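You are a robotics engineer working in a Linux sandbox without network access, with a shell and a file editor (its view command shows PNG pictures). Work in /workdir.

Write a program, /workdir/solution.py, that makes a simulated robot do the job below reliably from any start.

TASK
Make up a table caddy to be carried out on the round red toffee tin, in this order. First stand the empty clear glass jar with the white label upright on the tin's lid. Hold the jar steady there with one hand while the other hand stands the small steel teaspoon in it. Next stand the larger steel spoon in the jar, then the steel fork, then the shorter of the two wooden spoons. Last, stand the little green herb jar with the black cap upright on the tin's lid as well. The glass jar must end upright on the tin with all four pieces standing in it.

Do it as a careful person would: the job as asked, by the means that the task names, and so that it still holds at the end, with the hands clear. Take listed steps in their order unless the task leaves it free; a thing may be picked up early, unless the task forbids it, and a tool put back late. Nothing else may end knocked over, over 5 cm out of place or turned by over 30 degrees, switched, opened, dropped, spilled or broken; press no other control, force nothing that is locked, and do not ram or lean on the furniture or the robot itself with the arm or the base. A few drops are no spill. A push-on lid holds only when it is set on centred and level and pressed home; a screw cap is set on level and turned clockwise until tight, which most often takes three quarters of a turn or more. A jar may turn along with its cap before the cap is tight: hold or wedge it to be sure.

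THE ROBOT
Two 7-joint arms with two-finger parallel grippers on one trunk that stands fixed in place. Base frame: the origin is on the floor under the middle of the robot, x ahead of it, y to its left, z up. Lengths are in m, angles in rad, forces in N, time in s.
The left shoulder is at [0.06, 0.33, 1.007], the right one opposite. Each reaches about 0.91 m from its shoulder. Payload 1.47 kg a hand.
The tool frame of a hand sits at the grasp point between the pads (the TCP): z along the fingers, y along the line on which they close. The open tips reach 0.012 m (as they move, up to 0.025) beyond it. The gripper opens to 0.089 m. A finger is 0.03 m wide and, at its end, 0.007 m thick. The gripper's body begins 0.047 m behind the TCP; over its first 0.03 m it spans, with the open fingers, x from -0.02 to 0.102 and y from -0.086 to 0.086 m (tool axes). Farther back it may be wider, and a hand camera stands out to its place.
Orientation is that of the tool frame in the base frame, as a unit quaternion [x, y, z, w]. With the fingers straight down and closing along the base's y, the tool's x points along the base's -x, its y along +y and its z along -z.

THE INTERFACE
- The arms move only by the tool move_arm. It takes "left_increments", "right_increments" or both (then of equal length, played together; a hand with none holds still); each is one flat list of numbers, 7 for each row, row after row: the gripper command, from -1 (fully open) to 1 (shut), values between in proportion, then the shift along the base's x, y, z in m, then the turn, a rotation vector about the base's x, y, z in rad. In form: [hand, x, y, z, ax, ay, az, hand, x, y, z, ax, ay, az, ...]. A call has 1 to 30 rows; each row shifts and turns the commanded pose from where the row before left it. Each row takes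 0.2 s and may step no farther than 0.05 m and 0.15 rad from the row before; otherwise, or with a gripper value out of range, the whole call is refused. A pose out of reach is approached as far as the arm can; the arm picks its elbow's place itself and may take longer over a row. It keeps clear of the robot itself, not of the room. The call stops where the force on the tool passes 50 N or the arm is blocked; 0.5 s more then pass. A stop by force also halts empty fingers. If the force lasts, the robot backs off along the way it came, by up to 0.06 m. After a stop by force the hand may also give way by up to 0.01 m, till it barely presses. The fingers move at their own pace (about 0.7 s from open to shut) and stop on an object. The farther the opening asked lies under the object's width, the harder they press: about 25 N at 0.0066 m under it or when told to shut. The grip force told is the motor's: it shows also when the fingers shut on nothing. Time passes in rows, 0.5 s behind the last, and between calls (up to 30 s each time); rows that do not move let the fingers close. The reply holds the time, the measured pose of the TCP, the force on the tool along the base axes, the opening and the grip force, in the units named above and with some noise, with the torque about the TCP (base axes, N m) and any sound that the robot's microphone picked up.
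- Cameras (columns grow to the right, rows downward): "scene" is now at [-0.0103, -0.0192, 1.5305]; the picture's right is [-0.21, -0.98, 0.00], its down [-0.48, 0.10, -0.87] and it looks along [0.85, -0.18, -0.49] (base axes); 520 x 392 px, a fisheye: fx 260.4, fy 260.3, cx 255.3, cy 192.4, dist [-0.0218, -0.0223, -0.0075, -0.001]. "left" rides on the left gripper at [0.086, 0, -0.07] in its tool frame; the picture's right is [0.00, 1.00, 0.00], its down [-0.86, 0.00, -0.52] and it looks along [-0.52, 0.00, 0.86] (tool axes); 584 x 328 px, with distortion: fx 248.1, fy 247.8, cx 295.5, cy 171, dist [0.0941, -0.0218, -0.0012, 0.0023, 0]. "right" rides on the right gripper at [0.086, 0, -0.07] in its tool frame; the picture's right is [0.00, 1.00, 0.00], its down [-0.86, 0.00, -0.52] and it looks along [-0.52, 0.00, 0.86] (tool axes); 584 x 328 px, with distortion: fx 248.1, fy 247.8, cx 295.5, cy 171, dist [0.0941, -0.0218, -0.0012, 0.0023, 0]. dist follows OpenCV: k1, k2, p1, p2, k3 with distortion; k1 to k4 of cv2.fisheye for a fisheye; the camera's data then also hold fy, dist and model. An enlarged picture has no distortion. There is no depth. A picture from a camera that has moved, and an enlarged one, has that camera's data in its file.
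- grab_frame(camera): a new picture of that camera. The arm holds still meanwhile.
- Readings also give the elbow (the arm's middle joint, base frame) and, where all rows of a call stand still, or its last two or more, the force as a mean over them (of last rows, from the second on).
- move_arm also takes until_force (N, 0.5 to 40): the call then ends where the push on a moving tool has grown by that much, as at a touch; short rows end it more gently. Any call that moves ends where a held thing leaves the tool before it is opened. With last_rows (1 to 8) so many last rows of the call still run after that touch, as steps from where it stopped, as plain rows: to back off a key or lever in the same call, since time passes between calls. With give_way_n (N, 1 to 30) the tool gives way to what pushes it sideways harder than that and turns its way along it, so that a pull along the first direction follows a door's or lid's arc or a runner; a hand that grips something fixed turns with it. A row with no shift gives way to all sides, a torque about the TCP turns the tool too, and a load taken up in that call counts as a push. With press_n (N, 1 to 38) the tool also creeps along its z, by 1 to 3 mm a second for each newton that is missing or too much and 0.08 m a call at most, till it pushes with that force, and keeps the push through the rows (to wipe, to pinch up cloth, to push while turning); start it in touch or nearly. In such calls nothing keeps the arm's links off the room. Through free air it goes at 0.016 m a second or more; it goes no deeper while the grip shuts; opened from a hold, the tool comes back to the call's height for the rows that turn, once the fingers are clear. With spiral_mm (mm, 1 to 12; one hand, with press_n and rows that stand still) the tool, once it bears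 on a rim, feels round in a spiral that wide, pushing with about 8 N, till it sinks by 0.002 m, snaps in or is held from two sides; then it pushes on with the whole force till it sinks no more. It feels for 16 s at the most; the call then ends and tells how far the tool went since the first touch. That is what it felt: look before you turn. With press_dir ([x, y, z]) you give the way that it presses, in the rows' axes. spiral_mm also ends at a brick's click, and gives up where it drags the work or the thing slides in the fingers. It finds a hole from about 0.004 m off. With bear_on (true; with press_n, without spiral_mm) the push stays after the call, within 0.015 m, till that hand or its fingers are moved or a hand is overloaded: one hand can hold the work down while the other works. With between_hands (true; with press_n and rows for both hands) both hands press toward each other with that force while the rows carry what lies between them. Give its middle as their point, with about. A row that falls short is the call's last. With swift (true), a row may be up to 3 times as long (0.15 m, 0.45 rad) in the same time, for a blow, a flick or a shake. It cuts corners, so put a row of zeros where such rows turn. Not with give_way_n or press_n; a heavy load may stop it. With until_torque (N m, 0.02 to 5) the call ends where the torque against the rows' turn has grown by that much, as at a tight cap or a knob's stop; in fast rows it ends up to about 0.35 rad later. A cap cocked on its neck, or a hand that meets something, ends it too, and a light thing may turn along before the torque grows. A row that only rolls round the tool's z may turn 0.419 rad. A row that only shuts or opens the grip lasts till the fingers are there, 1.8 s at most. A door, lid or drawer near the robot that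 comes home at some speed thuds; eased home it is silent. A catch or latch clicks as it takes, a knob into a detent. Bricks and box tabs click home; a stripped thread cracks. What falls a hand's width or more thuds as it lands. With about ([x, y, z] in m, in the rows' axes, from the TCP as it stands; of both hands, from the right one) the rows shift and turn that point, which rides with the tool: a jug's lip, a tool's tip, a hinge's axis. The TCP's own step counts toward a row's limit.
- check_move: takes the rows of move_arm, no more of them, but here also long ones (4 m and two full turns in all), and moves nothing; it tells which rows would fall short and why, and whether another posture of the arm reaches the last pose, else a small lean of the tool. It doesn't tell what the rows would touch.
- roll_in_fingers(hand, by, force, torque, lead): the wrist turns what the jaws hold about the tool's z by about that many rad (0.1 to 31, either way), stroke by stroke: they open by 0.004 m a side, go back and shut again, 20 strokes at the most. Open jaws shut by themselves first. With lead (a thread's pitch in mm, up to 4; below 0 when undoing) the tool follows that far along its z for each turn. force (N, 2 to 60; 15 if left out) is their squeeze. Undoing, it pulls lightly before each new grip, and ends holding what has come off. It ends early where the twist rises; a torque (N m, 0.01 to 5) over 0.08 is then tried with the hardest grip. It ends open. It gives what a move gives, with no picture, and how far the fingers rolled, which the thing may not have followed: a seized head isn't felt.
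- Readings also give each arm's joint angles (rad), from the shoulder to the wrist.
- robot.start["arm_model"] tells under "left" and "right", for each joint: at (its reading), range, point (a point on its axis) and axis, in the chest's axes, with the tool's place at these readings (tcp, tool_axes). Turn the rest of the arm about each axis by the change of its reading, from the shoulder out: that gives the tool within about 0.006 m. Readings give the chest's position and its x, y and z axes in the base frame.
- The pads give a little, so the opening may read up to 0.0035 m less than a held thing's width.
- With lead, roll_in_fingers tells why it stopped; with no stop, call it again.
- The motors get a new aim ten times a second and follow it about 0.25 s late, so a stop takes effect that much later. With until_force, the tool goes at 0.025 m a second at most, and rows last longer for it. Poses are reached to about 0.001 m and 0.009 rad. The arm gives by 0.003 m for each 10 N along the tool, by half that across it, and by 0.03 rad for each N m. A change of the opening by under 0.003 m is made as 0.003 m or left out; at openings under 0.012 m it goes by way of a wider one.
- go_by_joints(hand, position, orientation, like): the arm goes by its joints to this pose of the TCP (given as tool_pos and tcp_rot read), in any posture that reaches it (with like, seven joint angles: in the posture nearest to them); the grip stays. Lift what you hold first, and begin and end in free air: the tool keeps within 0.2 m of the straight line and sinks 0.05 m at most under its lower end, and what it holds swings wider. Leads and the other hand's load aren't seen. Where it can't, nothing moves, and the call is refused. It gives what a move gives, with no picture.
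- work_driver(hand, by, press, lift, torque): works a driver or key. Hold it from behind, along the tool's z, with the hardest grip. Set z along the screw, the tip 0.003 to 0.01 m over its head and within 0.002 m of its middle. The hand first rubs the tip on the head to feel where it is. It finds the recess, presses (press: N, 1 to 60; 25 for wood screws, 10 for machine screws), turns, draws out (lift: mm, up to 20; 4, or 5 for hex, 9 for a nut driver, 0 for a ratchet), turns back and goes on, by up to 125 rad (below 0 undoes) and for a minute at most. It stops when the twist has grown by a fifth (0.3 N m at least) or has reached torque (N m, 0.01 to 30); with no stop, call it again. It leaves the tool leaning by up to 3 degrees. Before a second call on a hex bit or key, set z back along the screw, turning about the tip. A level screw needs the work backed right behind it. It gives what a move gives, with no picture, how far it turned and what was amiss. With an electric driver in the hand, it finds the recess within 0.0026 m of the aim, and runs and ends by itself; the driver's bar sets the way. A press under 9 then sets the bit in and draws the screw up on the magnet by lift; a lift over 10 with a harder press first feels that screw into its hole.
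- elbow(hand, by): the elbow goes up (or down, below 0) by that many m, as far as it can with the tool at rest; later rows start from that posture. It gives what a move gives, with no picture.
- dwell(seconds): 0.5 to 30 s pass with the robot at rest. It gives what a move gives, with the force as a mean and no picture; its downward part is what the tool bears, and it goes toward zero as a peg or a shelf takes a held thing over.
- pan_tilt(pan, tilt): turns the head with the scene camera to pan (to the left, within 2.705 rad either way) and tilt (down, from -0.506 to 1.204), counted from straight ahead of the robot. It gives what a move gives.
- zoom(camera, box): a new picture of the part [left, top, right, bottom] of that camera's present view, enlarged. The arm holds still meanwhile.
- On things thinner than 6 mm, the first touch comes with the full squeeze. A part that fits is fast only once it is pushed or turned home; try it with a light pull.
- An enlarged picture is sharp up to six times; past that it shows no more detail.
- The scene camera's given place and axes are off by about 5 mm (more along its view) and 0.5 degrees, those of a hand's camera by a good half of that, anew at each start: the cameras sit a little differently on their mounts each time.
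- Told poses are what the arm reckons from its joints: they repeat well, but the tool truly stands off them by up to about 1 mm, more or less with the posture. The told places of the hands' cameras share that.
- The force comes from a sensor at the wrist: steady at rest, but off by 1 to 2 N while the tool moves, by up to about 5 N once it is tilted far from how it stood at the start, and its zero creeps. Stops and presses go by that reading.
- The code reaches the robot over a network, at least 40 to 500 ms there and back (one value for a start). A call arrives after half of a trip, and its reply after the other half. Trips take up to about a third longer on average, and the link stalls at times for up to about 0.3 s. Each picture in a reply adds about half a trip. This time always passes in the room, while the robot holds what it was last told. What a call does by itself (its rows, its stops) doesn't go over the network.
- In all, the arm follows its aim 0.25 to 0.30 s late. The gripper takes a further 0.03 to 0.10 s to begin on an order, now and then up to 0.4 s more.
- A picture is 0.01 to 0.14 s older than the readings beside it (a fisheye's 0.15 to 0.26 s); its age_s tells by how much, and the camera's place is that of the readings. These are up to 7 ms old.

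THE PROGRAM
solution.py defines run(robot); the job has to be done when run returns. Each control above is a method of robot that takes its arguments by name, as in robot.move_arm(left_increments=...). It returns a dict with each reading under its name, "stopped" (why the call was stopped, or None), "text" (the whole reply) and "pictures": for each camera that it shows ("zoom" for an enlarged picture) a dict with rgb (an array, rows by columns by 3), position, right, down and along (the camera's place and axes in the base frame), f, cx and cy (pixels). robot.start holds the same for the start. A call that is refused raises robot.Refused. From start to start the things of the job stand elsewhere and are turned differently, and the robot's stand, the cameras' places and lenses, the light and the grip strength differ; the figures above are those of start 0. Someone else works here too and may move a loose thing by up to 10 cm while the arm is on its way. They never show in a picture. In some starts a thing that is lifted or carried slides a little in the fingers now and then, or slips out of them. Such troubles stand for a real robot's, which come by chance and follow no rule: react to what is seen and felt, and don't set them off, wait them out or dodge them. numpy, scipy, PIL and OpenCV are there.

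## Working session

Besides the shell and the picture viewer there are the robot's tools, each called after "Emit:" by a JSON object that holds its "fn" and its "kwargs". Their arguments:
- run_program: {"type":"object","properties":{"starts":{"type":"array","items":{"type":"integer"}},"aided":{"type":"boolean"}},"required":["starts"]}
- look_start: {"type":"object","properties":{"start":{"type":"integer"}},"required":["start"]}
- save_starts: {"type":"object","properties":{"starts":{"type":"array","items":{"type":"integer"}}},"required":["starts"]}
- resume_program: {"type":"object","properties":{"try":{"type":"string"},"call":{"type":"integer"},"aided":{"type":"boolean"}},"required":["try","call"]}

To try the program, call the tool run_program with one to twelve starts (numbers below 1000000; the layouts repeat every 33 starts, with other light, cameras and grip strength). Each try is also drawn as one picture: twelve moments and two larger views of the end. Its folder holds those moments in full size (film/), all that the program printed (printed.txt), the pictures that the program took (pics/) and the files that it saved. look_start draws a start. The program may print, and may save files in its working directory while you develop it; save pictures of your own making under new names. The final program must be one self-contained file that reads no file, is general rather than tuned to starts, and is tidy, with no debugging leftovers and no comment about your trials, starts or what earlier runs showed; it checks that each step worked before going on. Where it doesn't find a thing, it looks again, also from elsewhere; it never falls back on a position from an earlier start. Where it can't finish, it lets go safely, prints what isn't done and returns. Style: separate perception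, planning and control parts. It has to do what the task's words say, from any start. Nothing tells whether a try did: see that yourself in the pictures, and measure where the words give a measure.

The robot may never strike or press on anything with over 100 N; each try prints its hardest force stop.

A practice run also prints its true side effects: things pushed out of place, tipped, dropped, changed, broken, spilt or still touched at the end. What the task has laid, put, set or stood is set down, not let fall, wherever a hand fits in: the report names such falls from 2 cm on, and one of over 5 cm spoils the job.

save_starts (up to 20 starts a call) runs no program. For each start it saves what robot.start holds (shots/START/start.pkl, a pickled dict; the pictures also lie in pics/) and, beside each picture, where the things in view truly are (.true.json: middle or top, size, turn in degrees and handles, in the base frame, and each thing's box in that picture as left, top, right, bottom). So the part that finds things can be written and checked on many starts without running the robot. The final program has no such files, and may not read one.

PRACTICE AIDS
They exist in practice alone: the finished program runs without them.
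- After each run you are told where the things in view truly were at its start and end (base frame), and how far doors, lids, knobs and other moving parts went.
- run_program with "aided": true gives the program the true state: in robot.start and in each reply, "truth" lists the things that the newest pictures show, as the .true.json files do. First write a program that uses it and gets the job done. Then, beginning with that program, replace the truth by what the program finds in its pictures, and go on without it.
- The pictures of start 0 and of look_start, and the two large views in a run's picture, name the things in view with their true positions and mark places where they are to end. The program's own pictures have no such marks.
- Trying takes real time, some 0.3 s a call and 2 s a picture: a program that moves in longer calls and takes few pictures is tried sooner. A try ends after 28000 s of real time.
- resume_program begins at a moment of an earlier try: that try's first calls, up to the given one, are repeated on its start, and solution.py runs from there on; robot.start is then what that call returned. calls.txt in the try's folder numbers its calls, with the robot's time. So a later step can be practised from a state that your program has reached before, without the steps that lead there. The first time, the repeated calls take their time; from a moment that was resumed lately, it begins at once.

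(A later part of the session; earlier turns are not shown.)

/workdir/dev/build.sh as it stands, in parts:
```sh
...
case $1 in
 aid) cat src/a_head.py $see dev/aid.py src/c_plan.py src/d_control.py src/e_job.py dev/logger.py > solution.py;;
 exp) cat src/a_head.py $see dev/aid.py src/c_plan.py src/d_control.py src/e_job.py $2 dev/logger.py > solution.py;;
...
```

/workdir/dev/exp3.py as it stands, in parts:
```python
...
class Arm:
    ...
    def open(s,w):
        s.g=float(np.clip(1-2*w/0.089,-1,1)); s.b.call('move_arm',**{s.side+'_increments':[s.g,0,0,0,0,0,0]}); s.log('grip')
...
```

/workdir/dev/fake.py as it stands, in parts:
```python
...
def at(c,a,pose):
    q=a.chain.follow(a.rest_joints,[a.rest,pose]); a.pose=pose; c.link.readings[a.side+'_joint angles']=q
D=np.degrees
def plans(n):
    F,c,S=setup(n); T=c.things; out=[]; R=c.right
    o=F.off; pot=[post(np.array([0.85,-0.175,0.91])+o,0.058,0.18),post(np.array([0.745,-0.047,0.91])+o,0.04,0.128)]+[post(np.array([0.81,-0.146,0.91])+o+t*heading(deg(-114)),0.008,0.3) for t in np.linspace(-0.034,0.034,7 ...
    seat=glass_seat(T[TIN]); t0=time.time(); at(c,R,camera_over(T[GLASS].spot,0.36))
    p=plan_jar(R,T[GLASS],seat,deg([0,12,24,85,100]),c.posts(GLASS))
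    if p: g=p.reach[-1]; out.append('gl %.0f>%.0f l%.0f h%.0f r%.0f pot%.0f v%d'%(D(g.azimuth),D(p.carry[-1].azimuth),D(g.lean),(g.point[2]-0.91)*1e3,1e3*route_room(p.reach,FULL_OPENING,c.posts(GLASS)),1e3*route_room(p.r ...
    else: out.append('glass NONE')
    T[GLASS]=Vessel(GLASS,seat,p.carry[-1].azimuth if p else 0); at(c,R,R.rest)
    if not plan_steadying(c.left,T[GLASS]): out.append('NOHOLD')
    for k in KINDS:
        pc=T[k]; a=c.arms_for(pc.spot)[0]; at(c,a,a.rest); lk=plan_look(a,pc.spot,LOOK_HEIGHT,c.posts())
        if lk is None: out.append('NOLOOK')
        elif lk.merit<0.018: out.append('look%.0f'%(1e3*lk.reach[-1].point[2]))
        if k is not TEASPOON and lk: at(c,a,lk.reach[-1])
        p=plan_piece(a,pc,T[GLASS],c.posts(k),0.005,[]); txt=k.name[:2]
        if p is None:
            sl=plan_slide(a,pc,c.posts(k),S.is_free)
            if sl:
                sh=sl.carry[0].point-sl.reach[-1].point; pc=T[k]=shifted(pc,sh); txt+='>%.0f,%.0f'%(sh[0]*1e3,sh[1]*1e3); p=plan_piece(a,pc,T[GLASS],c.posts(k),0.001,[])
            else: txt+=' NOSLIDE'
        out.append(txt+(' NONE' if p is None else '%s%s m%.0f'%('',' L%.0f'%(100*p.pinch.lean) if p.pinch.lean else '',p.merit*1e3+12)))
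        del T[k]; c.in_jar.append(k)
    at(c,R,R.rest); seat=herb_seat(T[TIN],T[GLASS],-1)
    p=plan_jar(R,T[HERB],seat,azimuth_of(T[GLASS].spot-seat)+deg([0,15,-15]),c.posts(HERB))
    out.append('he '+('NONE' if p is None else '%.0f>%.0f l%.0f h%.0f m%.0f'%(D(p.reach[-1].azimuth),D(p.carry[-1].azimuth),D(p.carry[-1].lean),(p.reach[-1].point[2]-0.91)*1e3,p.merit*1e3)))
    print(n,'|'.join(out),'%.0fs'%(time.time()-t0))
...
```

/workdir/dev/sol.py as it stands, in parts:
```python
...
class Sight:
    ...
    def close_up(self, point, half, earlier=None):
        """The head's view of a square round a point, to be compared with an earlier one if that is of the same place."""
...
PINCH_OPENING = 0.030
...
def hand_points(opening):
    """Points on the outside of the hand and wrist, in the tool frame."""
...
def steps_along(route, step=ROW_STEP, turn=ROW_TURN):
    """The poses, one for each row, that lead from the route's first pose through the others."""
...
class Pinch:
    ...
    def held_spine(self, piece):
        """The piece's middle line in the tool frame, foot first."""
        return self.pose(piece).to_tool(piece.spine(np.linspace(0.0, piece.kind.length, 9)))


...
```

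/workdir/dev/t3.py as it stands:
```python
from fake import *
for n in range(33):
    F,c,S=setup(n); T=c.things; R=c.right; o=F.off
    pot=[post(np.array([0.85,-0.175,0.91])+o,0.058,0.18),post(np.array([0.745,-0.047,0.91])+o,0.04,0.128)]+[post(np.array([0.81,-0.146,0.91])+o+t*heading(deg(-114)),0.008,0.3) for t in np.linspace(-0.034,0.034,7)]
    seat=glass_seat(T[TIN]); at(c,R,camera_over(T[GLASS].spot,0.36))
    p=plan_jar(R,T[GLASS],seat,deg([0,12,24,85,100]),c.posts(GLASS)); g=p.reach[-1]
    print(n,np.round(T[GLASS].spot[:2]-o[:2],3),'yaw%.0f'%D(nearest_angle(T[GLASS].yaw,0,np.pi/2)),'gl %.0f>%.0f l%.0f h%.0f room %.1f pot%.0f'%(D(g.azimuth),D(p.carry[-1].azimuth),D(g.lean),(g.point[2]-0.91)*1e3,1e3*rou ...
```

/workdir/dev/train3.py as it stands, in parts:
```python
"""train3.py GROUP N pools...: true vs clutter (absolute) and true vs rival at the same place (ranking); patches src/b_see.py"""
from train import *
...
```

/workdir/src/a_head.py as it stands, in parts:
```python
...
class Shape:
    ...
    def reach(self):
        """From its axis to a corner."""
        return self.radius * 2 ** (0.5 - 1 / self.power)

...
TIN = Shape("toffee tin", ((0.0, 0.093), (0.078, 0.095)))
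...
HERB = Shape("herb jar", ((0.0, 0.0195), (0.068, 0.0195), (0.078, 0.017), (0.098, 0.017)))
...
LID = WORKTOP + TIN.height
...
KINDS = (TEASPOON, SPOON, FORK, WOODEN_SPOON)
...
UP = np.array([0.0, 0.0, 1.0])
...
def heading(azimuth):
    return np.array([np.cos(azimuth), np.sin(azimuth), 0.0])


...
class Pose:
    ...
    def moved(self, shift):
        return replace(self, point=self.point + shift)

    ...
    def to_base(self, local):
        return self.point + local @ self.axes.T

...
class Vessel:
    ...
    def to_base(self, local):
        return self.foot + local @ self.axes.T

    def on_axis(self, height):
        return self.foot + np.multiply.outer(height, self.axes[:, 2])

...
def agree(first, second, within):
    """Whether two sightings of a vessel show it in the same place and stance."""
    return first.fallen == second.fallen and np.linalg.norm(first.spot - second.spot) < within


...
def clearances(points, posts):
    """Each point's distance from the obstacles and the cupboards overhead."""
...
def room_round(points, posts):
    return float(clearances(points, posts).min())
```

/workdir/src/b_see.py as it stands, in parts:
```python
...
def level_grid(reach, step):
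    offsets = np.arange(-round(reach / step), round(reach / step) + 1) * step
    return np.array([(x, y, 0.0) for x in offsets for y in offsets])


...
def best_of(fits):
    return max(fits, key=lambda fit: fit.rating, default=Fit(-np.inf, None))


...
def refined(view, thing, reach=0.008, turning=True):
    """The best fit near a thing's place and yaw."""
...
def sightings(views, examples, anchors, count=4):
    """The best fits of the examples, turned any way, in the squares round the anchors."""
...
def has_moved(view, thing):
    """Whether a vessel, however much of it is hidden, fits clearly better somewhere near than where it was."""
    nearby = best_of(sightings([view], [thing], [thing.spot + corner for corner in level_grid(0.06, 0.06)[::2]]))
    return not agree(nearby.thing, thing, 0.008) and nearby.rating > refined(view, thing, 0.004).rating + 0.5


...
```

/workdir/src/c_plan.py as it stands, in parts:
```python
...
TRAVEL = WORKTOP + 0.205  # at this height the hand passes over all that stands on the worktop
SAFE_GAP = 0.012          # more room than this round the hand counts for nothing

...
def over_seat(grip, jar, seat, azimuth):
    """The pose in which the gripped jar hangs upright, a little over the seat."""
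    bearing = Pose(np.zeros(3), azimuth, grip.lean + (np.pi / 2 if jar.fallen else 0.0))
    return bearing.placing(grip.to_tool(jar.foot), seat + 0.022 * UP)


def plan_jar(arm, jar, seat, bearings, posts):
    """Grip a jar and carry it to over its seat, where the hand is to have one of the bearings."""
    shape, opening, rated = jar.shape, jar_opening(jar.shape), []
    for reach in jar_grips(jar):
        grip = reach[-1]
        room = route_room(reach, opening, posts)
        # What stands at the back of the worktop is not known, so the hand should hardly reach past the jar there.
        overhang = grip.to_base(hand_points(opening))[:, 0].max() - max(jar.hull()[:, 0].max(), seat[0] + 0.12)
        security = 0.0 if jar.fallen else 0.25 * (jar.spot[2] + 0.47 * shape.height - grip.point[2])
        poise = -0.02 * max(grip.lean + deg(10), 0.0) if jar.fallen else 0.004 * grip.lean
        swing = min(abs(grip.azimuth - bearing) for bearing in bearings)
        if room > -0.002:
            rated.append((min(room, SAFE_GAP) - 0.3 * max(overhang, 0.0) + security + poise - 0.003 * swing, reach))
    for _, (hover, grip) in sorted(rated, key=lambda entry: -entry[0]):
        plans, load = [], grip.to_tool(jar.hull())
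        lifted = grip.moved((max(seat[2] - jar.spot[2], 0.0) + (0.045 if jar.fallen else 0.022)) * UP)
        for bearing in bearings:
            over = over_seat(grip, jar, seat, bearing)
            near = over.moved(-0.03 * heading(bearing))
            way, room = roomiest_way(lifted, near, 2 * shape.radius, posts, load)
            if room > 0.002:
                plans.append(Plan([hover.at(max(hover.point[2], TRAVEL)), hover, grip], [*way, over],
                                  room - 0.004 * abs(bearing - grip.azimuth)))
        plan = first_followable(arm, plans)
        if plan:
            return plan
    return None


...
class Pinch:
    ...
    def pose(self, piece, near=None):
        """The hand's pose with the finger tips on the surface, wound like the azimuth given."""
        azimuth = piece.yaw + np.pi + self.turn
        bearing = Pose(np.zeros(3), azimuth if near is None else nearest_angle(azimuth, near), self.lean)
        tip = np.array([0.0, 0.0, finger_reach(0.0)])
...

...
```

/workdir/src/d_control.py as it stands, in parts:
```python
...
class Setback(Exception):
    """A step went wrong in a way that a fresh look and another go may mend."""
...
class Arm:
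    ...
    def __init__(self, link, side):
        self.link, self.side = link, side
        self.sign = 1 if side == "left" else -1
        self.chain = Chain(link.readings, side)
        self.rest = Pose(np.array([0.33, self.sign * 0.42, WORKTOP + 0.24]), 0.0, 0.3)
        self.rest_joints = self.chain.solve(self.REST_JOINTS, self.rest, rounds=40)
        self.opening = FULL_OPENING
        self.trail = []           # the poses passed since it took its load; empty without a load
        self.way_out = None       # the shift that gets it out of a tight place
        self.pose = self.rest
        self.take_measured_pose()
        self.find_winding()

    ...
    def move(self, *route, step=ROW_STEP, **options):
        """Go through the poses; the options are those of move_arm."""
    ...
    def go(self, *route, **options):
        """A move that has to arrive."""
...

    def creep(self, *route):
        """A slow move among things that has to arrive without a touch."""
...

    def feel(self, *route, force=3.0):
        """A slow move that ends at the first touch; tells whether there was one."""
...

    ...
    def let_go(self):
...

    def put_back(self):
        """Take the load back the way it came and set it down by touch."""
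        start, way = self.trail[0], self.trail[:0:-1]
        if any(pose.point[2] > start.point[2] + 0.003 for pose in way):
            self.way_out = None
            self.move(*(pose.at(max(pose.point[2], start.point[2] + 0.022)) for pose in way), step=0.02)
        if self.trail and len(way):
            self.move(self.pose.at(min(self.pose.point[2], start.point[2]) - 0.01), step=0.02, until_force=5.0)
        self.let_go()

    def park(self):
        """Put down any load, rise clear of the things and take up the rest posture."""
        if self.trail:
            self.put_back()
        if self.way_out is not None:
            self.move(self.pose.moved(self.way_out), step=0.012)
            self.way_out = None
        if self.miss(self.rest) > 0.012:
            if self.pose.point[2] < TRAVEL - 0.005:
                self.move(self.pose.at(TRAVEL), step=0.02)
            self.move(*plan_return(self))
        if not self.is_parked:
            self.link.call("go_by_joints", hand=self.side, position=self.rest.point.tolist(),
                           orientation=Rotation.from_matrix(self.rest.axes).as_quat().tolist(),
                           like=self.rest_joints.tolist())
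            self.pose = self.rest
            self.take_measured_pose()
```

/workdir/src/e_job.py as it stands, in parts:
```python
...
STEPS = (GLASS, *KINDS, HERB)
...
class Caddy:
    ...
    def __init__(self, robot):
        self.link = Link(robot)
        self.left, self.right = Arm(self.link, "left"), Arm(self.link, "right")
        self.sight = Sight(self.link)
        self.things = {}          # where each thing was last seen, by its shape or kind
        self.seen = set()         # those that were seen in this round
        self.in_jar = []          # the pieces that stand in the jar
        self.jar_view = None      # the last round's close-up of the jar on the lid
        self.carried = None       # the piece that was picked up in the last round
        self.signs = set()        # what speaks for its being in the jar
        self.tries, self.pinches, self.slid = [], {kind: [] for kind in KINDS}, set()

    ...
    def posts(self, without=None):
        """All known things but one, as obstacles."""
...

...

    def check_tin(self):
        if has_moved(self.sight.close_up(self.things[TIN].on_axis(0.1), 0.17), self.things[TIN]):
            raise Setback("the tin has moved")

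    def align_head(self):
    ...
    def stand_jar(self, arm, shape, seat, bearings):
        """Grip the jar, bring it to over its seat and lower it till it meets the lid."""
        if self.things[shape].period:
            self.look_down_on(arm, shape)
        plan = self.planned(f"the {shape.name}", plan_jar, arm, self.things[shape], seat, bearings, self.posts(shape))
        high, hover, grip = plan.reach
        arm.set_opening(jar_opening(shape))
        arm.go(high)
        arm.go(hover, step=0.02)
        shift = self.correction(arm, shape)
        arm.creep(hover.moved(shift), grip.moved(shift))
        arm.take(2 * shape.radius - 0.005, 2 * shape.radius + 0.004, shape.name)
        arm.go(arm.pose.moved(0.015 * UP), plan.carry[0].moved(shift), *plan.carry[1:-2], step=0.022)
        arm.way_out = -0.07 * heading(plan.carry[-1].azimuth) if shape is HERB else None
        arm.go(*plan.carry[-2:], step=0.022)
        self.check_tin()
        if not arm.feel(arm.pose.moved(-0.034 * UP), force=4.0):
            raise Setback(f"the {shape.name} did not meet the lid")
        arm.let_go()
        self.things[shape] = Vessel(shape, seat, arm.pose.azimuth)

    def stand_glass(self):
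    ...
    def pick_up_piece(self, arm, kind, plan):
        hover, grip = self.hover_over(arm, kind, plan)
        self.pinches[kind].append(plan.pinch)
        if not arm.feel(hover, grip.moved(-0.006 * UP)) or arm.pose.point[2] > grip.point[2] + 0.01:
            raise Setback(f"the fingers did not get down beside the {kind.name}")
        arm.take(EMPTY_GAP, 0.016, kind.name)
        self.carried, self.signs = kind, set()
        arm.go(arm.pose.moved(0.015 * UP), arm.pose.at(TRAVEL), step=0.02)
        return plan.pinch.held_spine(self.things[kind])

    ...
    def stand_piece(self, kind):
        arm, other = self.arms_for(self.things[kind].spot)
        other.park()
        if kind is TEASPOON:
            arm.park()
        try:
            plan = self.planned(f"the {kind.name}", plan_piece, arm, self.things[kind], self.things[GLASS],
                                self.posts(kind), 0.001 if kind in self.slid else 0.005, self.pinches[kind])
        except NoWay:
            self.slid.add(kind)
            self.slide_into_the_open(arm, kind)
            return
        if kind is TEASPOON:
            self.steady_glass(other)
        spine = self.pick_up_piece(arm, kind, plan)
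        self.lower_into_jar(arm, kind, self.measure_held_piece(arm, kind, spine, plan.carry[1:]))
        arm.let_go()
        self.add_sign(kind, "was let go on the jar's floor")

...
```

```bash
cd /workdir/dev; python3 lg.py 014_start70 104 260 | grep -v "zoom" | cut -c1-125
```

```text
105 move_a go<creep t202 R(0.489 -0.041 1.046|  57 72) g88.9 F[-4, 3, 1]
106 move_a set_openi<take t203 R(0.489 -0.041 1.046|  57 72) g83.5 F[-5, 3, 3]
107 move_a go<stand_jar t204 R(0.490 -0.041 1.066|  57 72) g83.5 F[-4, 3, -2]
108 move_a go<stand_jar t206 R(0.492 -0.011 1.067|  85 72) g83.5 F[-3, 4, -2]
110 move_a feel<stand_jar t209 R(0.492 -0.012 1.046|  85 72) g83.5 F[-3, 4, 0] STOP stopped in row 2 (right hand
111 move_a set_openi<let_go t210 R(0.492 -0.012 1.046|  85 72) g88.9 F[-3, 5, 0]
112 move_a park<clear_han t211 R(0.493 -0.012 1.115|  85 72) g88.9 F[-3, 4, 0]
113 move_a park<clear_han t216 R(0.331 -0.420 1.151|  -0 17) g88.9 F[-1, -1, 0]
114 go_by_ park<clear_han t218 R(0.330 -0.420 1.150|  -0 17) g88.9 F[-1, -1, 0]
118 move_a go<go_over t223 R(0.503 -0.185 1.165|   0 31) g88.9 F[-2, -1, 1]
120 move_a park<stand_pie t229 R(0.330 -0.419 1.150|   0 17) g88.9 F[-1, -1, 1]
121 move_a go<go_over t233 L(0.456 -0.005 1.199|   0 31) g88.9 F[0, 0, 0]
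123 move_a park<steady_gl t236 L(0.330 0.420 1.150|  -0 17) g88.9 F[0, 0, 0]
124 move_a go<steady_gl t241 L(0.507 0.074 1.034|-101 85) g88.9 F[1, -2, 0]
126 move_a go<creep t245 L(0.495 0.004 1.035|-101 85) g88.9 F[1, -1, 0]
127 move_a set_openi<take t247 L(0.495 0.004 1.035|-101 85) g83.2 F[1, -2, 0]
128 move_a set_openi<hover_ove t248 R(0.330 -0.419 1.151|   0 17) g29.5 F[-1, -1, 1]
129 move_a go<hover_ove t253 R(0.508 -0.170 1.115| 156 17) g29.5 F[0, 0, 0]
130 move_a go<creep t257 R(0.508 -0.170 1.024| 156 17) g29.5 F[0, 1, 0]
132 move_a feel<pick_up_p t262 R(0.504 -0.169 0.939| 156 17) g29.5 F[0, 0, 1] STOP stopped in row 6 (right hand
133 move_a set_openi<take t264 R(0.504 -0.169 0.939| 156 17) g8.3 F[0, 1, 0]
134 move_a go<pick_up_p t266 R(0.504 -0.169 1.115| 156 17) g8.3 F[0, 0, -1]
135 move_a go<measure_h t270 R(0.466 -0.081 1.248| 104 81) g8.3 F[-2, 5, -1]
137 move_a go<measure_h t272 R(0.508 0.024 1.249|  62 81) g8.3 F[-4, 3, 0]
139 move_a go<lower_int t274 R(0.505 0.019 1.233|  62 81) g8.3 F[-5, 4, 1]
140 move_a feel<lower_int t279 R(0.498 0.008 1.121|  62 81) g8.3 F[-4, 4, 2] STOP stopped in row 7 (right hand
141 move_a set_openi<let_go t280 R(0.498 0.008 1.121|  62 81) g25.9 F[-5, 4, 1]
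142 move_a park<clear_han t282 R(0.475 -0.036 1.141|  62 81) g25.9 F[-4, 4, 0]
143 move_a park<clear_han t286 R(0.329 -0.420 1.150|  -0 17) g25.9 F[-1, -1, 0]
144 go_by_ park<clear_han t288 R(0.331 -0.419 1.150|   0 17) g25.9 F[-1, -1, 1]
145 move_a set_openi<let_go t289 L(0.495 0.004 1.035|-101 85) g88.9 F[1, -2, 0]
146 move_a park<clear_han t291 L(0.512 0.093 1.035|-101 85) g88.9 F[1, -2, 0]
147 move_a park<clear_han t293 L(0.512 0.093 1.115|-101 85) g88.9 F[1, -2, 0]
148 move_a park<clear_han t298 L(0.330 0.420 1.150|   0 17) g88.9 F[0, 0, 0]
152 move_a go<go_over t302 L(0.419 0.192 1.165|   0 31) g88.9 F[0, 0, 0]
154 move_a set_openi<hover_ove t306 L(0.419 0.192 1.165|   0 31) g29.5 F[-1, -1, 0]
155 move_a go<hover_ove t310 L(0.457 0.233 1.115|  90  0) g29.5 F[-1, 0, 0]
156 move_a go<creep t314 L(0.457 0.233 1.023|  90 -0) g29.5 F[0, 0, 0]
158 move_a feel<pick_up_p t319 L(0.454 0.235 0.935|  90 -0) g29.5 F[-1, 0, 2] STOP stopped in row 6 (left hand)
159 move_a set_openi<take t320 L(0.454 0.235 0.935|  90 -0) g11.5 F[0, -1, 1]
160 move_a go<pick_up_p t323 L(0.453 0.235 1.115|  90  0) g11.5 F[-1, 0, 0]
161 move_a go<measure_h t330 L(0.468 0.090 1.275| -98 74) g11.5 F[1, -1, -1]
162 move_a go<measure_h t331 L(0.470 0.085 1.278|-104 77) g11.5 F[1, -2, 0]
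164 move_a go<measure_h t333 L(0.505 -0.020 1.279| -62 77) g11.5 F[1, -1, -1]
166 move_a go<lower_int t335 L(0.503 -0.018 1.262| -62 76) g11.5 F[1, -2, -1]
167 move_a feel<lower_int t341 L(0.499 -0.005 1.131| -62 77) g11.5 F[1, -2, -1] STOP stopped in row 9 (left hand)
168 move_a set_openi<let_go t342 L(0.498 -0.004 1.131| -62 77) g29.5 F[1, -1, 0]
169 move_a park<clear_han t344 L(0.475 0.039 1.150| -62 77) g29.5 F[0, -2, 0]
170 move_a park<clear_han t348 L(0.329 0.420 1.151|   0 17) g29.5 F[0, 0, 0]
171 go_by_ park<clear_han t349 L(0.330 0.420 1.150|   0 17) g29.5 F[0, 0, 0]
175 move_a set_openi<go_over t352 L(0.330 0.420 1.151|   0 17) g88.6 F[0, 0, 0]
176 move_a go<go_over t355 L(0.484 0.201 1.165|   0 31) g88.6 F[0, 0, 1]
178 move_a set_openi<hover_ove t360 L(0.484 0.201 1.165|   0 31) g29.9 F[0, -1, 0]
179 move_a go<hover_ove t363 L(0.523 0.243 1.115|  89  0) g29.9 F[-1, 0, 0]
180 move_a go<creep t367 L(0.523 0.242 1.022|  89  0) g29.9 F[0, 0, 0]
182 move_a feel<pick_up_p t373 L(0.520 0.242 0.935|  89 -0) g29.9 F[0, 0, 1] STOP stopped in row 6 (left hand)
183 move_a set_openi<take t374 L(0.520 0.242 0.935|  89 -0) g10.4 F[1, 0, 1]
184 move_a go<pick_up_p t377 L(0.519 0.242 1.114|  89 -0) g10.4 F[0, 0, 0]
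185 move_a go<measure_h t383 L(0.470 0.091 1.275| -98 76) g10.4 F[2, -2, -1]
186 move_a go<measure_h t384 L(0.470 0.085 1.280|-104 78) g10.4 F[2, -1, 0]
188 move_a go<measure_h t386 L(0.504 -0.022 1.280| -62 78) g10.4 F[1, -1, -1]
190 move_a go<lower_int t388 L(0.505 -0.018 1.262| -62 74) g10.4 F[1, -1, 0]
191 move_a feel<lower_int t394 L(0.498 -0.007 1.143| -62 75) g10.4 F[1, -2, -1] STOP stopped in row 8 (left hand)
192 move_a set_openi<let_go t395 L(0.499 -0.006 1.144| -62 75) g28.1 F[1, -2, 0]
193 move_a park<clear_han t397 L(0.474 0.037 1.163| -62 75) g28.1 F[1, -2, 0]
194 move_a park<clear_han t401 L(0.330 0.420 1.151|   0 17) g28.1 F[0, 0, 0]
198 move_a set_openi<go_over t404 L(0.330 0.420 1.151|   0 17) g88.9 F[0, 0, 0]
199 move_a go<go_over t406 L(0.356 0.197 1.165|  -0 31) g88.9 F[0, -1, 0]
201 move_a set_openi<hover_ove t409 L(0.356 0.197 1.164|  -0 31) g29.5 F[-1, 0, 0]
202 move_a go<hover_ove t412 L(0.392 0.161 1.116| -91  0) g29.5 F[0, 0, 0]
203 move_a go<creep t417 L(0.392 0.160 1.022| -90  0) g29.5 F[0, 0, 0]
205 move_a feel<pick_up_p t422 L(0.390 0.160 0.935| -90 -0) g29.9 F[0, 0, 1] STOP stopped in row 6 (left hand)
206 move_a set_openi<take t423 L(0.390 0.160 0.935| -90 -0) g0.0 F[0, 0, 0]
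207 move_a set_openi<take t424 L(0.390 0.160 0.935| -90 -0) g29.9 F[0, 0, 1]
208 move_a park<clear_han t427 L(0.390 0.161 1.115| -90 -0) g29.9 F[0, 0, 0]
209 move_a park<clear_han t431 L(0.330 0.420 1.150|  -0 17) g29.9 F[-1, -1, 0]
213 move_a set_openi<go_over t434 L(0.330 0.419 1.150|  -0 17) g88.9 F[0, -1, 0]
214 move_a go<go_over t436 L(0.353 0.198 1.165|   0 31) g88.9 F[-1, 0, 1]
216 move_a set_openi<hover_ove t439 L(0.353 0.198 1.165|   0 31) g29.5 F[0, -1, 0]
217 move_a go<hover_ove t442 L(0.451 0.161 1.116| -95  9) g29.5 F[0, -1, 0]
218 move_a go<creep t447 L(0.451 0.162 1.023| -95  9) g29.5 F[0, 0, 0]
220 move_a feel<pick_up_p t452 L(0.449 0.163 0.937| -94  9) g29.5 F[0, 0, 1] STOP stopped in row 6 (left hand)
221 move_a set_openi<take t453 L(0.449 0.163 0.937| -94  8) g9.4 F[0, 0, 1]
222 move_a go<pick_up_p t456 L(0.449 0.163 1.114| -94  9) g9.4 F[0, 0, 0]
223 move_a go<measure_h t459 L(0.465 0.082 1.300|-114 81) g9.4 F[2, -1, 0]
225 move_a go<measure_h t461 L(0.502 -0.026 1.299| -72 81) g9.4 F[1, -2, -1]
227 move_a go<lower_int t463 L(0.493 -0.029 1.289| -72 81) g9.4 F[1, -2, 0]
228 move_a feel<lower_int t470 L(0.488 -0.015 1.142| -72 81) g9.4 F[1, -2, 0] STOP stopped in row 10 (left hand
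229 move_a set_openi<let_go t471 L(0.489 -0.015 1.143| -72 81) g26.6 F[1, -1, 0]
230 move_a park<clear_han t472 L(0.473 0.032 1.161| -72 81) g26.6 F[1, -2, 0]
231 move_a park<clear_han t477 L(0.330 0.420 1.151|  -0 17) g26.6 F[0, -1, 0]
232 go_by_ park<clear_han t478 L(0.330 0.420 1.149|  -0 17) g26.6 F[-1, 0, 0]
236 move_a set_openi<stand_jar t482 R(0.331 -0.420 1.150|   0 17) g67.3 F[-2, -1, 0]
237 move_a go<stand_jar t486 R(0.418 -0.180 1.115|  80 72) g67.3 F[-4, 4, 0]
238 move_a go<stand_jar t487 R(0.419 -0.178 1.038|  80 72) g67.3 F[-4, 4, 0]
240 move_a go<creep t492 R(0.418 -0.183 0.957|  80 72) g67.3 F[-4, 4, 0]
241 move_a set_openi<take t494 R(0.418 -0.183 0.955|  80 72) g38.9 F[-4, 4, 0]
242 move_a go<stand_jar t495 R(0.418 -0.185 1.057|  80 72) g38.9 F[-4, 4, -1]
243 move_a go<stand_jar t497 R(0.457 -0.088 1.056|  80 72) g38.5 F[-4, 4, -1]
245 move_a feel<stand_jar t500 R(0.455 -0.089 1.034|  80 72) g38.5 F[-4, 4, 0] STOP stopped in row 2 (right hand
246 move_a set_openi<let_go t501 R(0.455 -0.089 1.034|  80 72) g56.5 F[-4, 4, 0]
247 move_a park<clear_han t503 R(0.444 -0.157 1.034|  80 72) g56.5 F[-4, 4, 0]
248 move_a park<clear_han t505 R(0.443 -0.158 1.115|  80 72) g56.5 F[-4, 4, 0]
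249 move_a park<clear_han t509 R(0.330 -0.419 1.150|   0 17) g56.5 F[-2, -1, 0]
```

```bash
cd /workdir; cat > dev/ed.py <<'EOF'
def sub(path,old,new):
    path='/workdir/src/'+path; s=open(path).read(); assert s.count(old)==1,(path,old,s.count(old)); open(path,'w').write(s.replace(old,new))
def between(path,a,b,new):
    path='/workdir/src/'+path; s=open(path).read(); i=s.index(a); j=s.index(b,i) if b else len(s); open(path,'w').write(s[:i]+new+s[j:])
EOF
cd dev; python3 - <<'EOF'
from ed import *
sub('c_plan.py','''SAFE_GAP = 0.012 ''','''CARRY_GAP = 0.04          # a jar is carried this far over what it crosses, as it may slide in the fingers
SAFE_GAP = 0.012 ''')
sub('c_plan.py','seat + 0.022 * UP)','seat + CARRY_GAP * UP)')
sub('c_plan.py','+ (0.045 if jar.fallen else 0.022)) * UP)','+ CARRY_GAP + 0.02 * jar.fallen) * UP)')
sub('c_plan.py','''def plan_jar(arm, jar, seat, bearings, posts):
    """Grip a jar and carry it to over its seat, where the hand is to have one of the bearings."""''','''def plan_jar(arm, jar, seat, bearings, posts, tried):
    """Grip a jar and carry it to over its seat, where the hand is to have one of the bearings.
    Grips like those that were tried count for less."""''')
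sub('c_plan.py','''        if room > -0.002:
            rated.append((min(room, SAFE_GAP) - 0.3 * max(overhang, 0.0) + security + poise - 0.003 * swing, reach))
''','''        repeats = sum(abs(grip.azimuth - other.azimuth) < 0.1 for other in tried)
        if room > -0.002:
            rated.append((min(3 * room - 0.012, room, SAFE_GAP) - 0.3 * max(overhang, 0.0)
                          + security + poise - 0.003 * swing - 0.002 * repeats, reach))
''')
sub('d_control.py','start.point[2] + 0.022))','start.point[2] + CARRY_GAP))')
sub('b_see.py','''    """Whether a vessel, however much of it is hidden, fits clearly better somewhere near than where it was."""
    nearby = best_of(sightings([view], [thing], [thing.spot + corner for corner in level_grid(0.06, 0.06)[::2]]))
    return not agree(nearby.thing, thing, 0.008) and nearby.rating > refined(view, thing, 0.004).rating + 0.5
''','''    """Whether a vessel, which may be partly hidden, shows more clearly somewhere near than where it was."""
    nearby = best_of(sightings([view], [thing], [thing.spot + corner for corner in level_grid(0.06, 0.06)[::2]]))
    return nearby.rating > max(refined(view, thing, 0.004).rating + 0.5, 1.0) and not agree(nearby.thing, thing, 0.008)
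''')
sub('e_job.py','''    def check_tin(self):
        if has_moved(self.sight.close_up(self.things[TIN].on_axis(0.1), 0.17), self.things[TIN]):
            raise Setback("the tin has moved")
''','''    def check_tin(self, *arms):
        """An arm may hide the tin from the head, so its own camera looks too."""
        tin = self.things[TIN]
        if any(has_moved(view, tin) for view in [self.sight.close_up(tin.on_axis(0.1), 0.17), *map(self.sight.hand_view, arms)]):
            raise Setback("the tin has moved")
''')
sub('e_job.py','''seat, bearings, self.posts(shape))
        high, hover, grip = plan.reach
''','''seat, bearings,
                            self.posts(shape), self.holds[shape])
        high, hover, grip = plan.reach
        self.holds[shape].append(grip)
''')
sub('e_job.py','''        arm.way_out = -0.07 * heading(plan.carry[-1].azimuth) if shape is HERB else None
        arm.go(*plan.carry[-2:], step=0.022)
        self.check_tin()
        if not arm.feel(arm.pose.moved(-0.034 * UP), force=4.0):
            raise Setback(f"the {shape.name} did not meet the lid")
''','''        arm.way_out = -0.07 * heading(plan.carry[-1].azimuth) if shape is HERB else None
        arm.go(*plan.carry[-2:], step=0.022)
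        self.check_tin(arm)
        if not arm.feel(arm.pose.moved(-(CARRY_GAP + 0.012) * UP), force=4.0):
            raise Setback(f"the {shape.name} did not meet the lid")
''')
sub('e_job.py','''        arm.creep(hover.moved(shift), grip.moved(shift))
''','''        arm.clear_height = hover.point[2] + 0.015
        arm.creep(hover.moved(shift), grip.moved(shift))
''')
sub('e_job.py','''        arm.let_go()
        self.things[shape] =''','''        arm.let_go()
        arm.clear_height = LID + shape.height + 0.045
        self.things[shape] =''')
sub('e_job.py','self.tries, self.pinches, self.slid = [], {kind: [] for kind in KINDS}, set()','self.tries, self.holds, self.slid = [], {step: [] for step in STEPS}, set()')
sub('e_job.py','self.pinches[kind].append','self.holds[kind].append')
sub('e_job.py','self.pinches[kind])','self.holds[kind])')
sub('d_control.py','''        self.way_out = None       # the shift that gets it out of a tight place
''','''        self.way_out = None       # the shift that gets it out of a tight place
        self.clear_height = 0.0   # how high it then has to rise to be clear of a jar
''')
sub('d_control.py','''            if self.pose.point[2] < TRAVEL - 0.005:
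                self.move(self.pose.at(TRAVEL), step=0.02)
''','''            height, self.clear_height = max(TRAVEL, self.clear_height), 0.0
            if self.pose.point[2] < height - 0.005:
                self.move(self.pose.at(height), step=0.02)
''')
EOF
sed -i 's/c.posts(GLASS))$/c.posts(GLASS),[])/; s/c.posts(HERB))$/c.posts(HERB),[])/' fake.py; sed -i 's/c.posts(GLASS)); g=/c.posts(GLASS),[]); g=/' t3.py; grep -n pinches ../src/e_job.py; ./build.sh log; python3 fake.py | cut -c1-150
```

```text
0 gl 6>12 l72 h57 r18 pot53 v4|te>63,-17 m4|sp m11|fo m6|sh m-8|he 81>80 l72 h46 m12 2s
1 gl 82>85 l72 h57 r74 pot4 v4|te>77,-21 m-5|sp m12|fo m11|sh m11|he 50>50 l72 h46 m12 2s
2 gl 71>85 l72 h57 r37 pot52 v3|te>80,0 m-5|sp m11|fo m11|sh m11|he 80>80 l72 h46 m12 2s
3 gl 82>85 l72 h57 r74 pot4 v4|te>45,-47 m7|sp m11|fo m11|sh m11|he 48>50 l72 h46 m12 2s
4 gl 21>24 l50 h78 r35 pot62 v4|te L30 m13|sp m11|fo m11|sh m11|he 81>80 l72 h46 m12 2s
5 gl 67>85 l72 h57 r38 pot60 v3|te>56,-33 m4|sp m11|fo m11|sh m11|he 50>50 l72 h46 m12 2s
6 gl 21>24 l50 h78 r32 pot76 v3|te>63,-17 m4|sp m11|fo m11|sh m11|he 76>80 l72 h46 m12 2s
7 gl 34>24 l50 h78 r32 pot74 v3|te m12|sp m11|fo m11|sh m13|he 78>80 l72 h46 m12 2s
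8 gl 40>24 l62 h71 r52 pot64 v3|te>63,-17 m4|sp m11|fo m6|sh m13|he 66>65 l72 h46 m12 2s
9 gl 13>12 l62 h71 r22 pot62 v4|te>121,-32 m4|sp m11|fo m11|sh m13|he 68>65 l72 h46 m12 2s
10 gl 81>85 l72 h57 r37 pot48 v4|te>63,-17 m4|sp m11|fo m11|sh m11|he 53>50 l72 h46 m12 2s
11 gl 29>24 l50 h78 r37 pot68 v3|te>106,-28 m4|sp m11|fo m11|sh m3|he 81>80 l72 h46 m12 3s
12 gl 83>85 l72 h57 r51 pot31 v4|te>63,-17 m-5|sp m11|fo m11|sh m11|he 54>50 l72 h46 m12 2s
13 gl 88>85 l72 h57 r57 pot22 v4|te>63,-17 m-5|sp m11|fo m11|sh m11|he 77>80 l72 h46 m12 2s
14 gl 69>85 l72 h57 r38 pot50 v4|te>80,0 m10|sp m13|fo m11|sh m13|he 71>65 l72 h46 m12 2s
15 gl 10>12 l50 h78 r17 pot42 v4|te m10|sp L30 m13|fo m11|sh m11|he 82>80 l72 h46 m12 1s
16 gl 82>85 l72 h57 r74 pot4 v4|te>63,-17 m-5|sp m11|fo m11|sh m11|he 75>80 l72 h46 m12 2s
17 gl -16>0 l62 h71 r15 pot62 v3|te>63,-17 m11|sp m11|fo m11|sh m13|he 49>50 l72 h46 m12 2s
18 gl 82>85 l72 h57 r37 pot4 v4|te m12|sp m11|fo m11|sh m13|he 68>65 l72 h46 m12 1s
19 gl 17>12 l72 h57 r20 pot47 v4|te>63,-17 m4|sp m11|fo m6|sh m-8|he 51>50 l72 h46 m12 2s
20 gl 73>85 l72 h57 r50 pot34 v4|te>80,0 m-5|sp m11|fo m11|sh m11|he 63>65 l72 h46 m12 2s
21 gl 4>0 l50 h78 r35 pot66 v3|te>63,-17 m4|sp m11|fo m6|sh m11|he 68>65 l72 h46 m12 2s
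22 gl 82>85 l72 h57 r59 pot4 v4|te m10|sp m11|fo m11|sh m11|he 74>80 l72 h46 m12 1s
23 gl 6>12 l50 h78 r21 pot53 v4|te>63,-17 L15 m11|sp m11|fo m11|sh m11|he 77>80 l72 h46 m12 2s
24 gl 30>24 l50 h78 r37 pot71 v3|te m12|sp m11|fo m11|sh m11|he 51>65 l72 h46 m11 2s
25 gl 35>24 l62 h71 r42 pot70 v3|te>63,-17 m11|sp m11|fo m11|sh m13|he 82>80 l72 h46 m12 2s
26 gl 87>85 l72 h57 r47 pot22 v4|te m8|sp m11|fo m11|sh m11|he 85>80 l72 h46 m12 1s
27 gl 82>85 l72 h57 r69 pot4 v4|te m12|sp m11|fo m11|sh m4|he 66>65 l72 h46 m12 1s
28 gl 82>85 l72 h57 r48 pot4 v4|te m12|sp m11|fo L30 m-2|sh m13|he 82>80 l72 h46 m12 1s
29 gl 87>85 l72 h57 r61 pot36 v4|te>136,34 L15 m13|sp m11|fo m11|sh m13|he 76>80 l72 h46 m12 1s
30 gl 23>24 l50 h78 r33 pot61 v4|te>63,-17 m4|sp m11|fo L30 m-2|sh m-8|he 49>50 l72 h46 m12 3s
31 gl 82>85 l72 h57 r44 pot4 v4|te m7|sp m11|fo m11|sh m11|he 76>80 l72 h46 m12 1s
32 gl 41>24 l72 h57 r40 pot67 v3|te>80,0 m4|sp m12|fo m6|sh m-8|he 55>50 l72 h46 m12 2s
```

```bash
cd /workdir/dev; cat > t5.py <<'EOF'
from fake import *
import fake
pp=plan_piece
def spy(a,pc,glass,posts,least,tried):
    p=pp(a,pc,glass,posts,least,tried)
    if p and p.merit*1e3+12<5:
        spine=p.pinch.held_spine(pc); worst=[]
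        for name,route,op,load in (('carry',p.carry[:-1],0.01,spine),('to high',[a.pose,p.reach[0]],PINCH_OPENING,np.zeros((0,3)))):
            local=np.vstack([hand_points(op),load])
            for i,pose in enumerate([route[0]]+steps_along(route,0.02)):
                P=pose.to_base(local); c=clearances(P,posts); k=c.argmin(); j=np.argmin([room_round(P[k],[q]) for q in posts])
                worst.append((round(c[k]*1e3),name,i,np.round(local[k],3).tolist(),k>=len(hand_points(op)),np.round(P[k],3).tolist(),np.round(posts[j],3).tolist(),round(D(pose.azimuth)),round(D(pose.lean))))
        print('   ',pc.kind.name,min(worst),[round(D(q.azimuth)) for q in p.carry])
    return p
fake.plan_piece=spy
for n in (0,1,2,5,19,28): fake.plans(n)
EOF
python3 t5.py | cut -c1-210
```

```text
    teaspoon (7, 'carry', 13, [-0.116, 0.0, 0.013], np.True_, [0.567, -0.099, 1.108], [0.542, -0.055, 0.048, 0.988, 1.102], -88, 0) [-180, -10, 104, 62]
    short wooden spoon (-9, 'carry', 7, [0.033, -0.033, -0.29], np.False_, [0.541, 0.23, 1.459], [0.53, -0.08, 0.095, 0.91, 0.988], -98, 43) [-90, -90, -104, -62]
0 gl 6>12 l72 h57 r18 pot53 v4|te>63,-17 m4|sp m11|fo m6|sh m-8|he 81>80 l72 h46 m12 3s
    teaspoon (-3, 'carry', 11, [0.046, 0.0, -0.29], np.False_, [0.537, -0.212, 1.453], [0.476, -0.051, 0.095, 0.91, 0.988], 124, 25) [180, 134, 104, 62]
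1 gl 82>85 l72 h57 r74 pot4 v4|te>77,-21 m-5|sp m12|fo m11|sh m11|he 50>50 l72 h46 m12 2s
    teaspoon (-3, 'carry', 11, [0.046, 0.0, -0.29], np.False_, [0.541, -0.188, 1.453], [0.48, -0.03, 0.095, 0.91, 0.988], 124, 25) [180, 134, 104, 62]
2 gl 71>85 l72 h57 r37 pot52 v3|te>80,0 m-5|sp m11|fo m11|sh m11|he 80>80 l72 h46 m12 2s
    teaspoon (4, 'carry', 6, [0.046, 0.0, -0.29], np.False_, [0.596, -0.224, 1.446], [0.469, -0.05, 0.095, 0.91, 0.988], 152, 29) [180, 180, 104, 62]
5 gl 67>85 l72 h57 r38 pot60 v3|te>56,-33 m4|sp m11|fo m11|sh m11|he 50>50 l72 h46 m12 2s
    teaspoon (7, 'carry', 13, [-0.116, 0.0, 0.013], np.True_, [0.567, -0.049, 1.108], [0.542, -0.005, 0.048, 0.988, 1.102], -88, 0) [-180, -10, 104, 62]
    short wooden spoon (-9, 'carry', 7, [0.033, -0.033, -0.29], np.False_, [0.541, 0.28, 1.459], [0.53, -0.03, 0.095, 0.91, 0.988], -98, 43) [-90, -90, -104, -62]
19 gl 17>12 l72 h57 r20 pot47 v4|te>63,-17 m4|sp m11|fo m6|sh m-8|he 51>50 l72 h46 m12 2s
    fork (-3, 'carry', 3, [0.054, -0.0, 0.044], np.True_, [0.438, 0.102, 1.156], [0.442, 0.045, 0.067, 1.134, 1.159], -100, 36) [-98, -98, -104, -62]
28 gl 82>85 l72 h57 r48 pot4 v4|te m12|sp m11|fo L30 m-2|sh m13|he 82>80 l72 h46 m12 1s
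```

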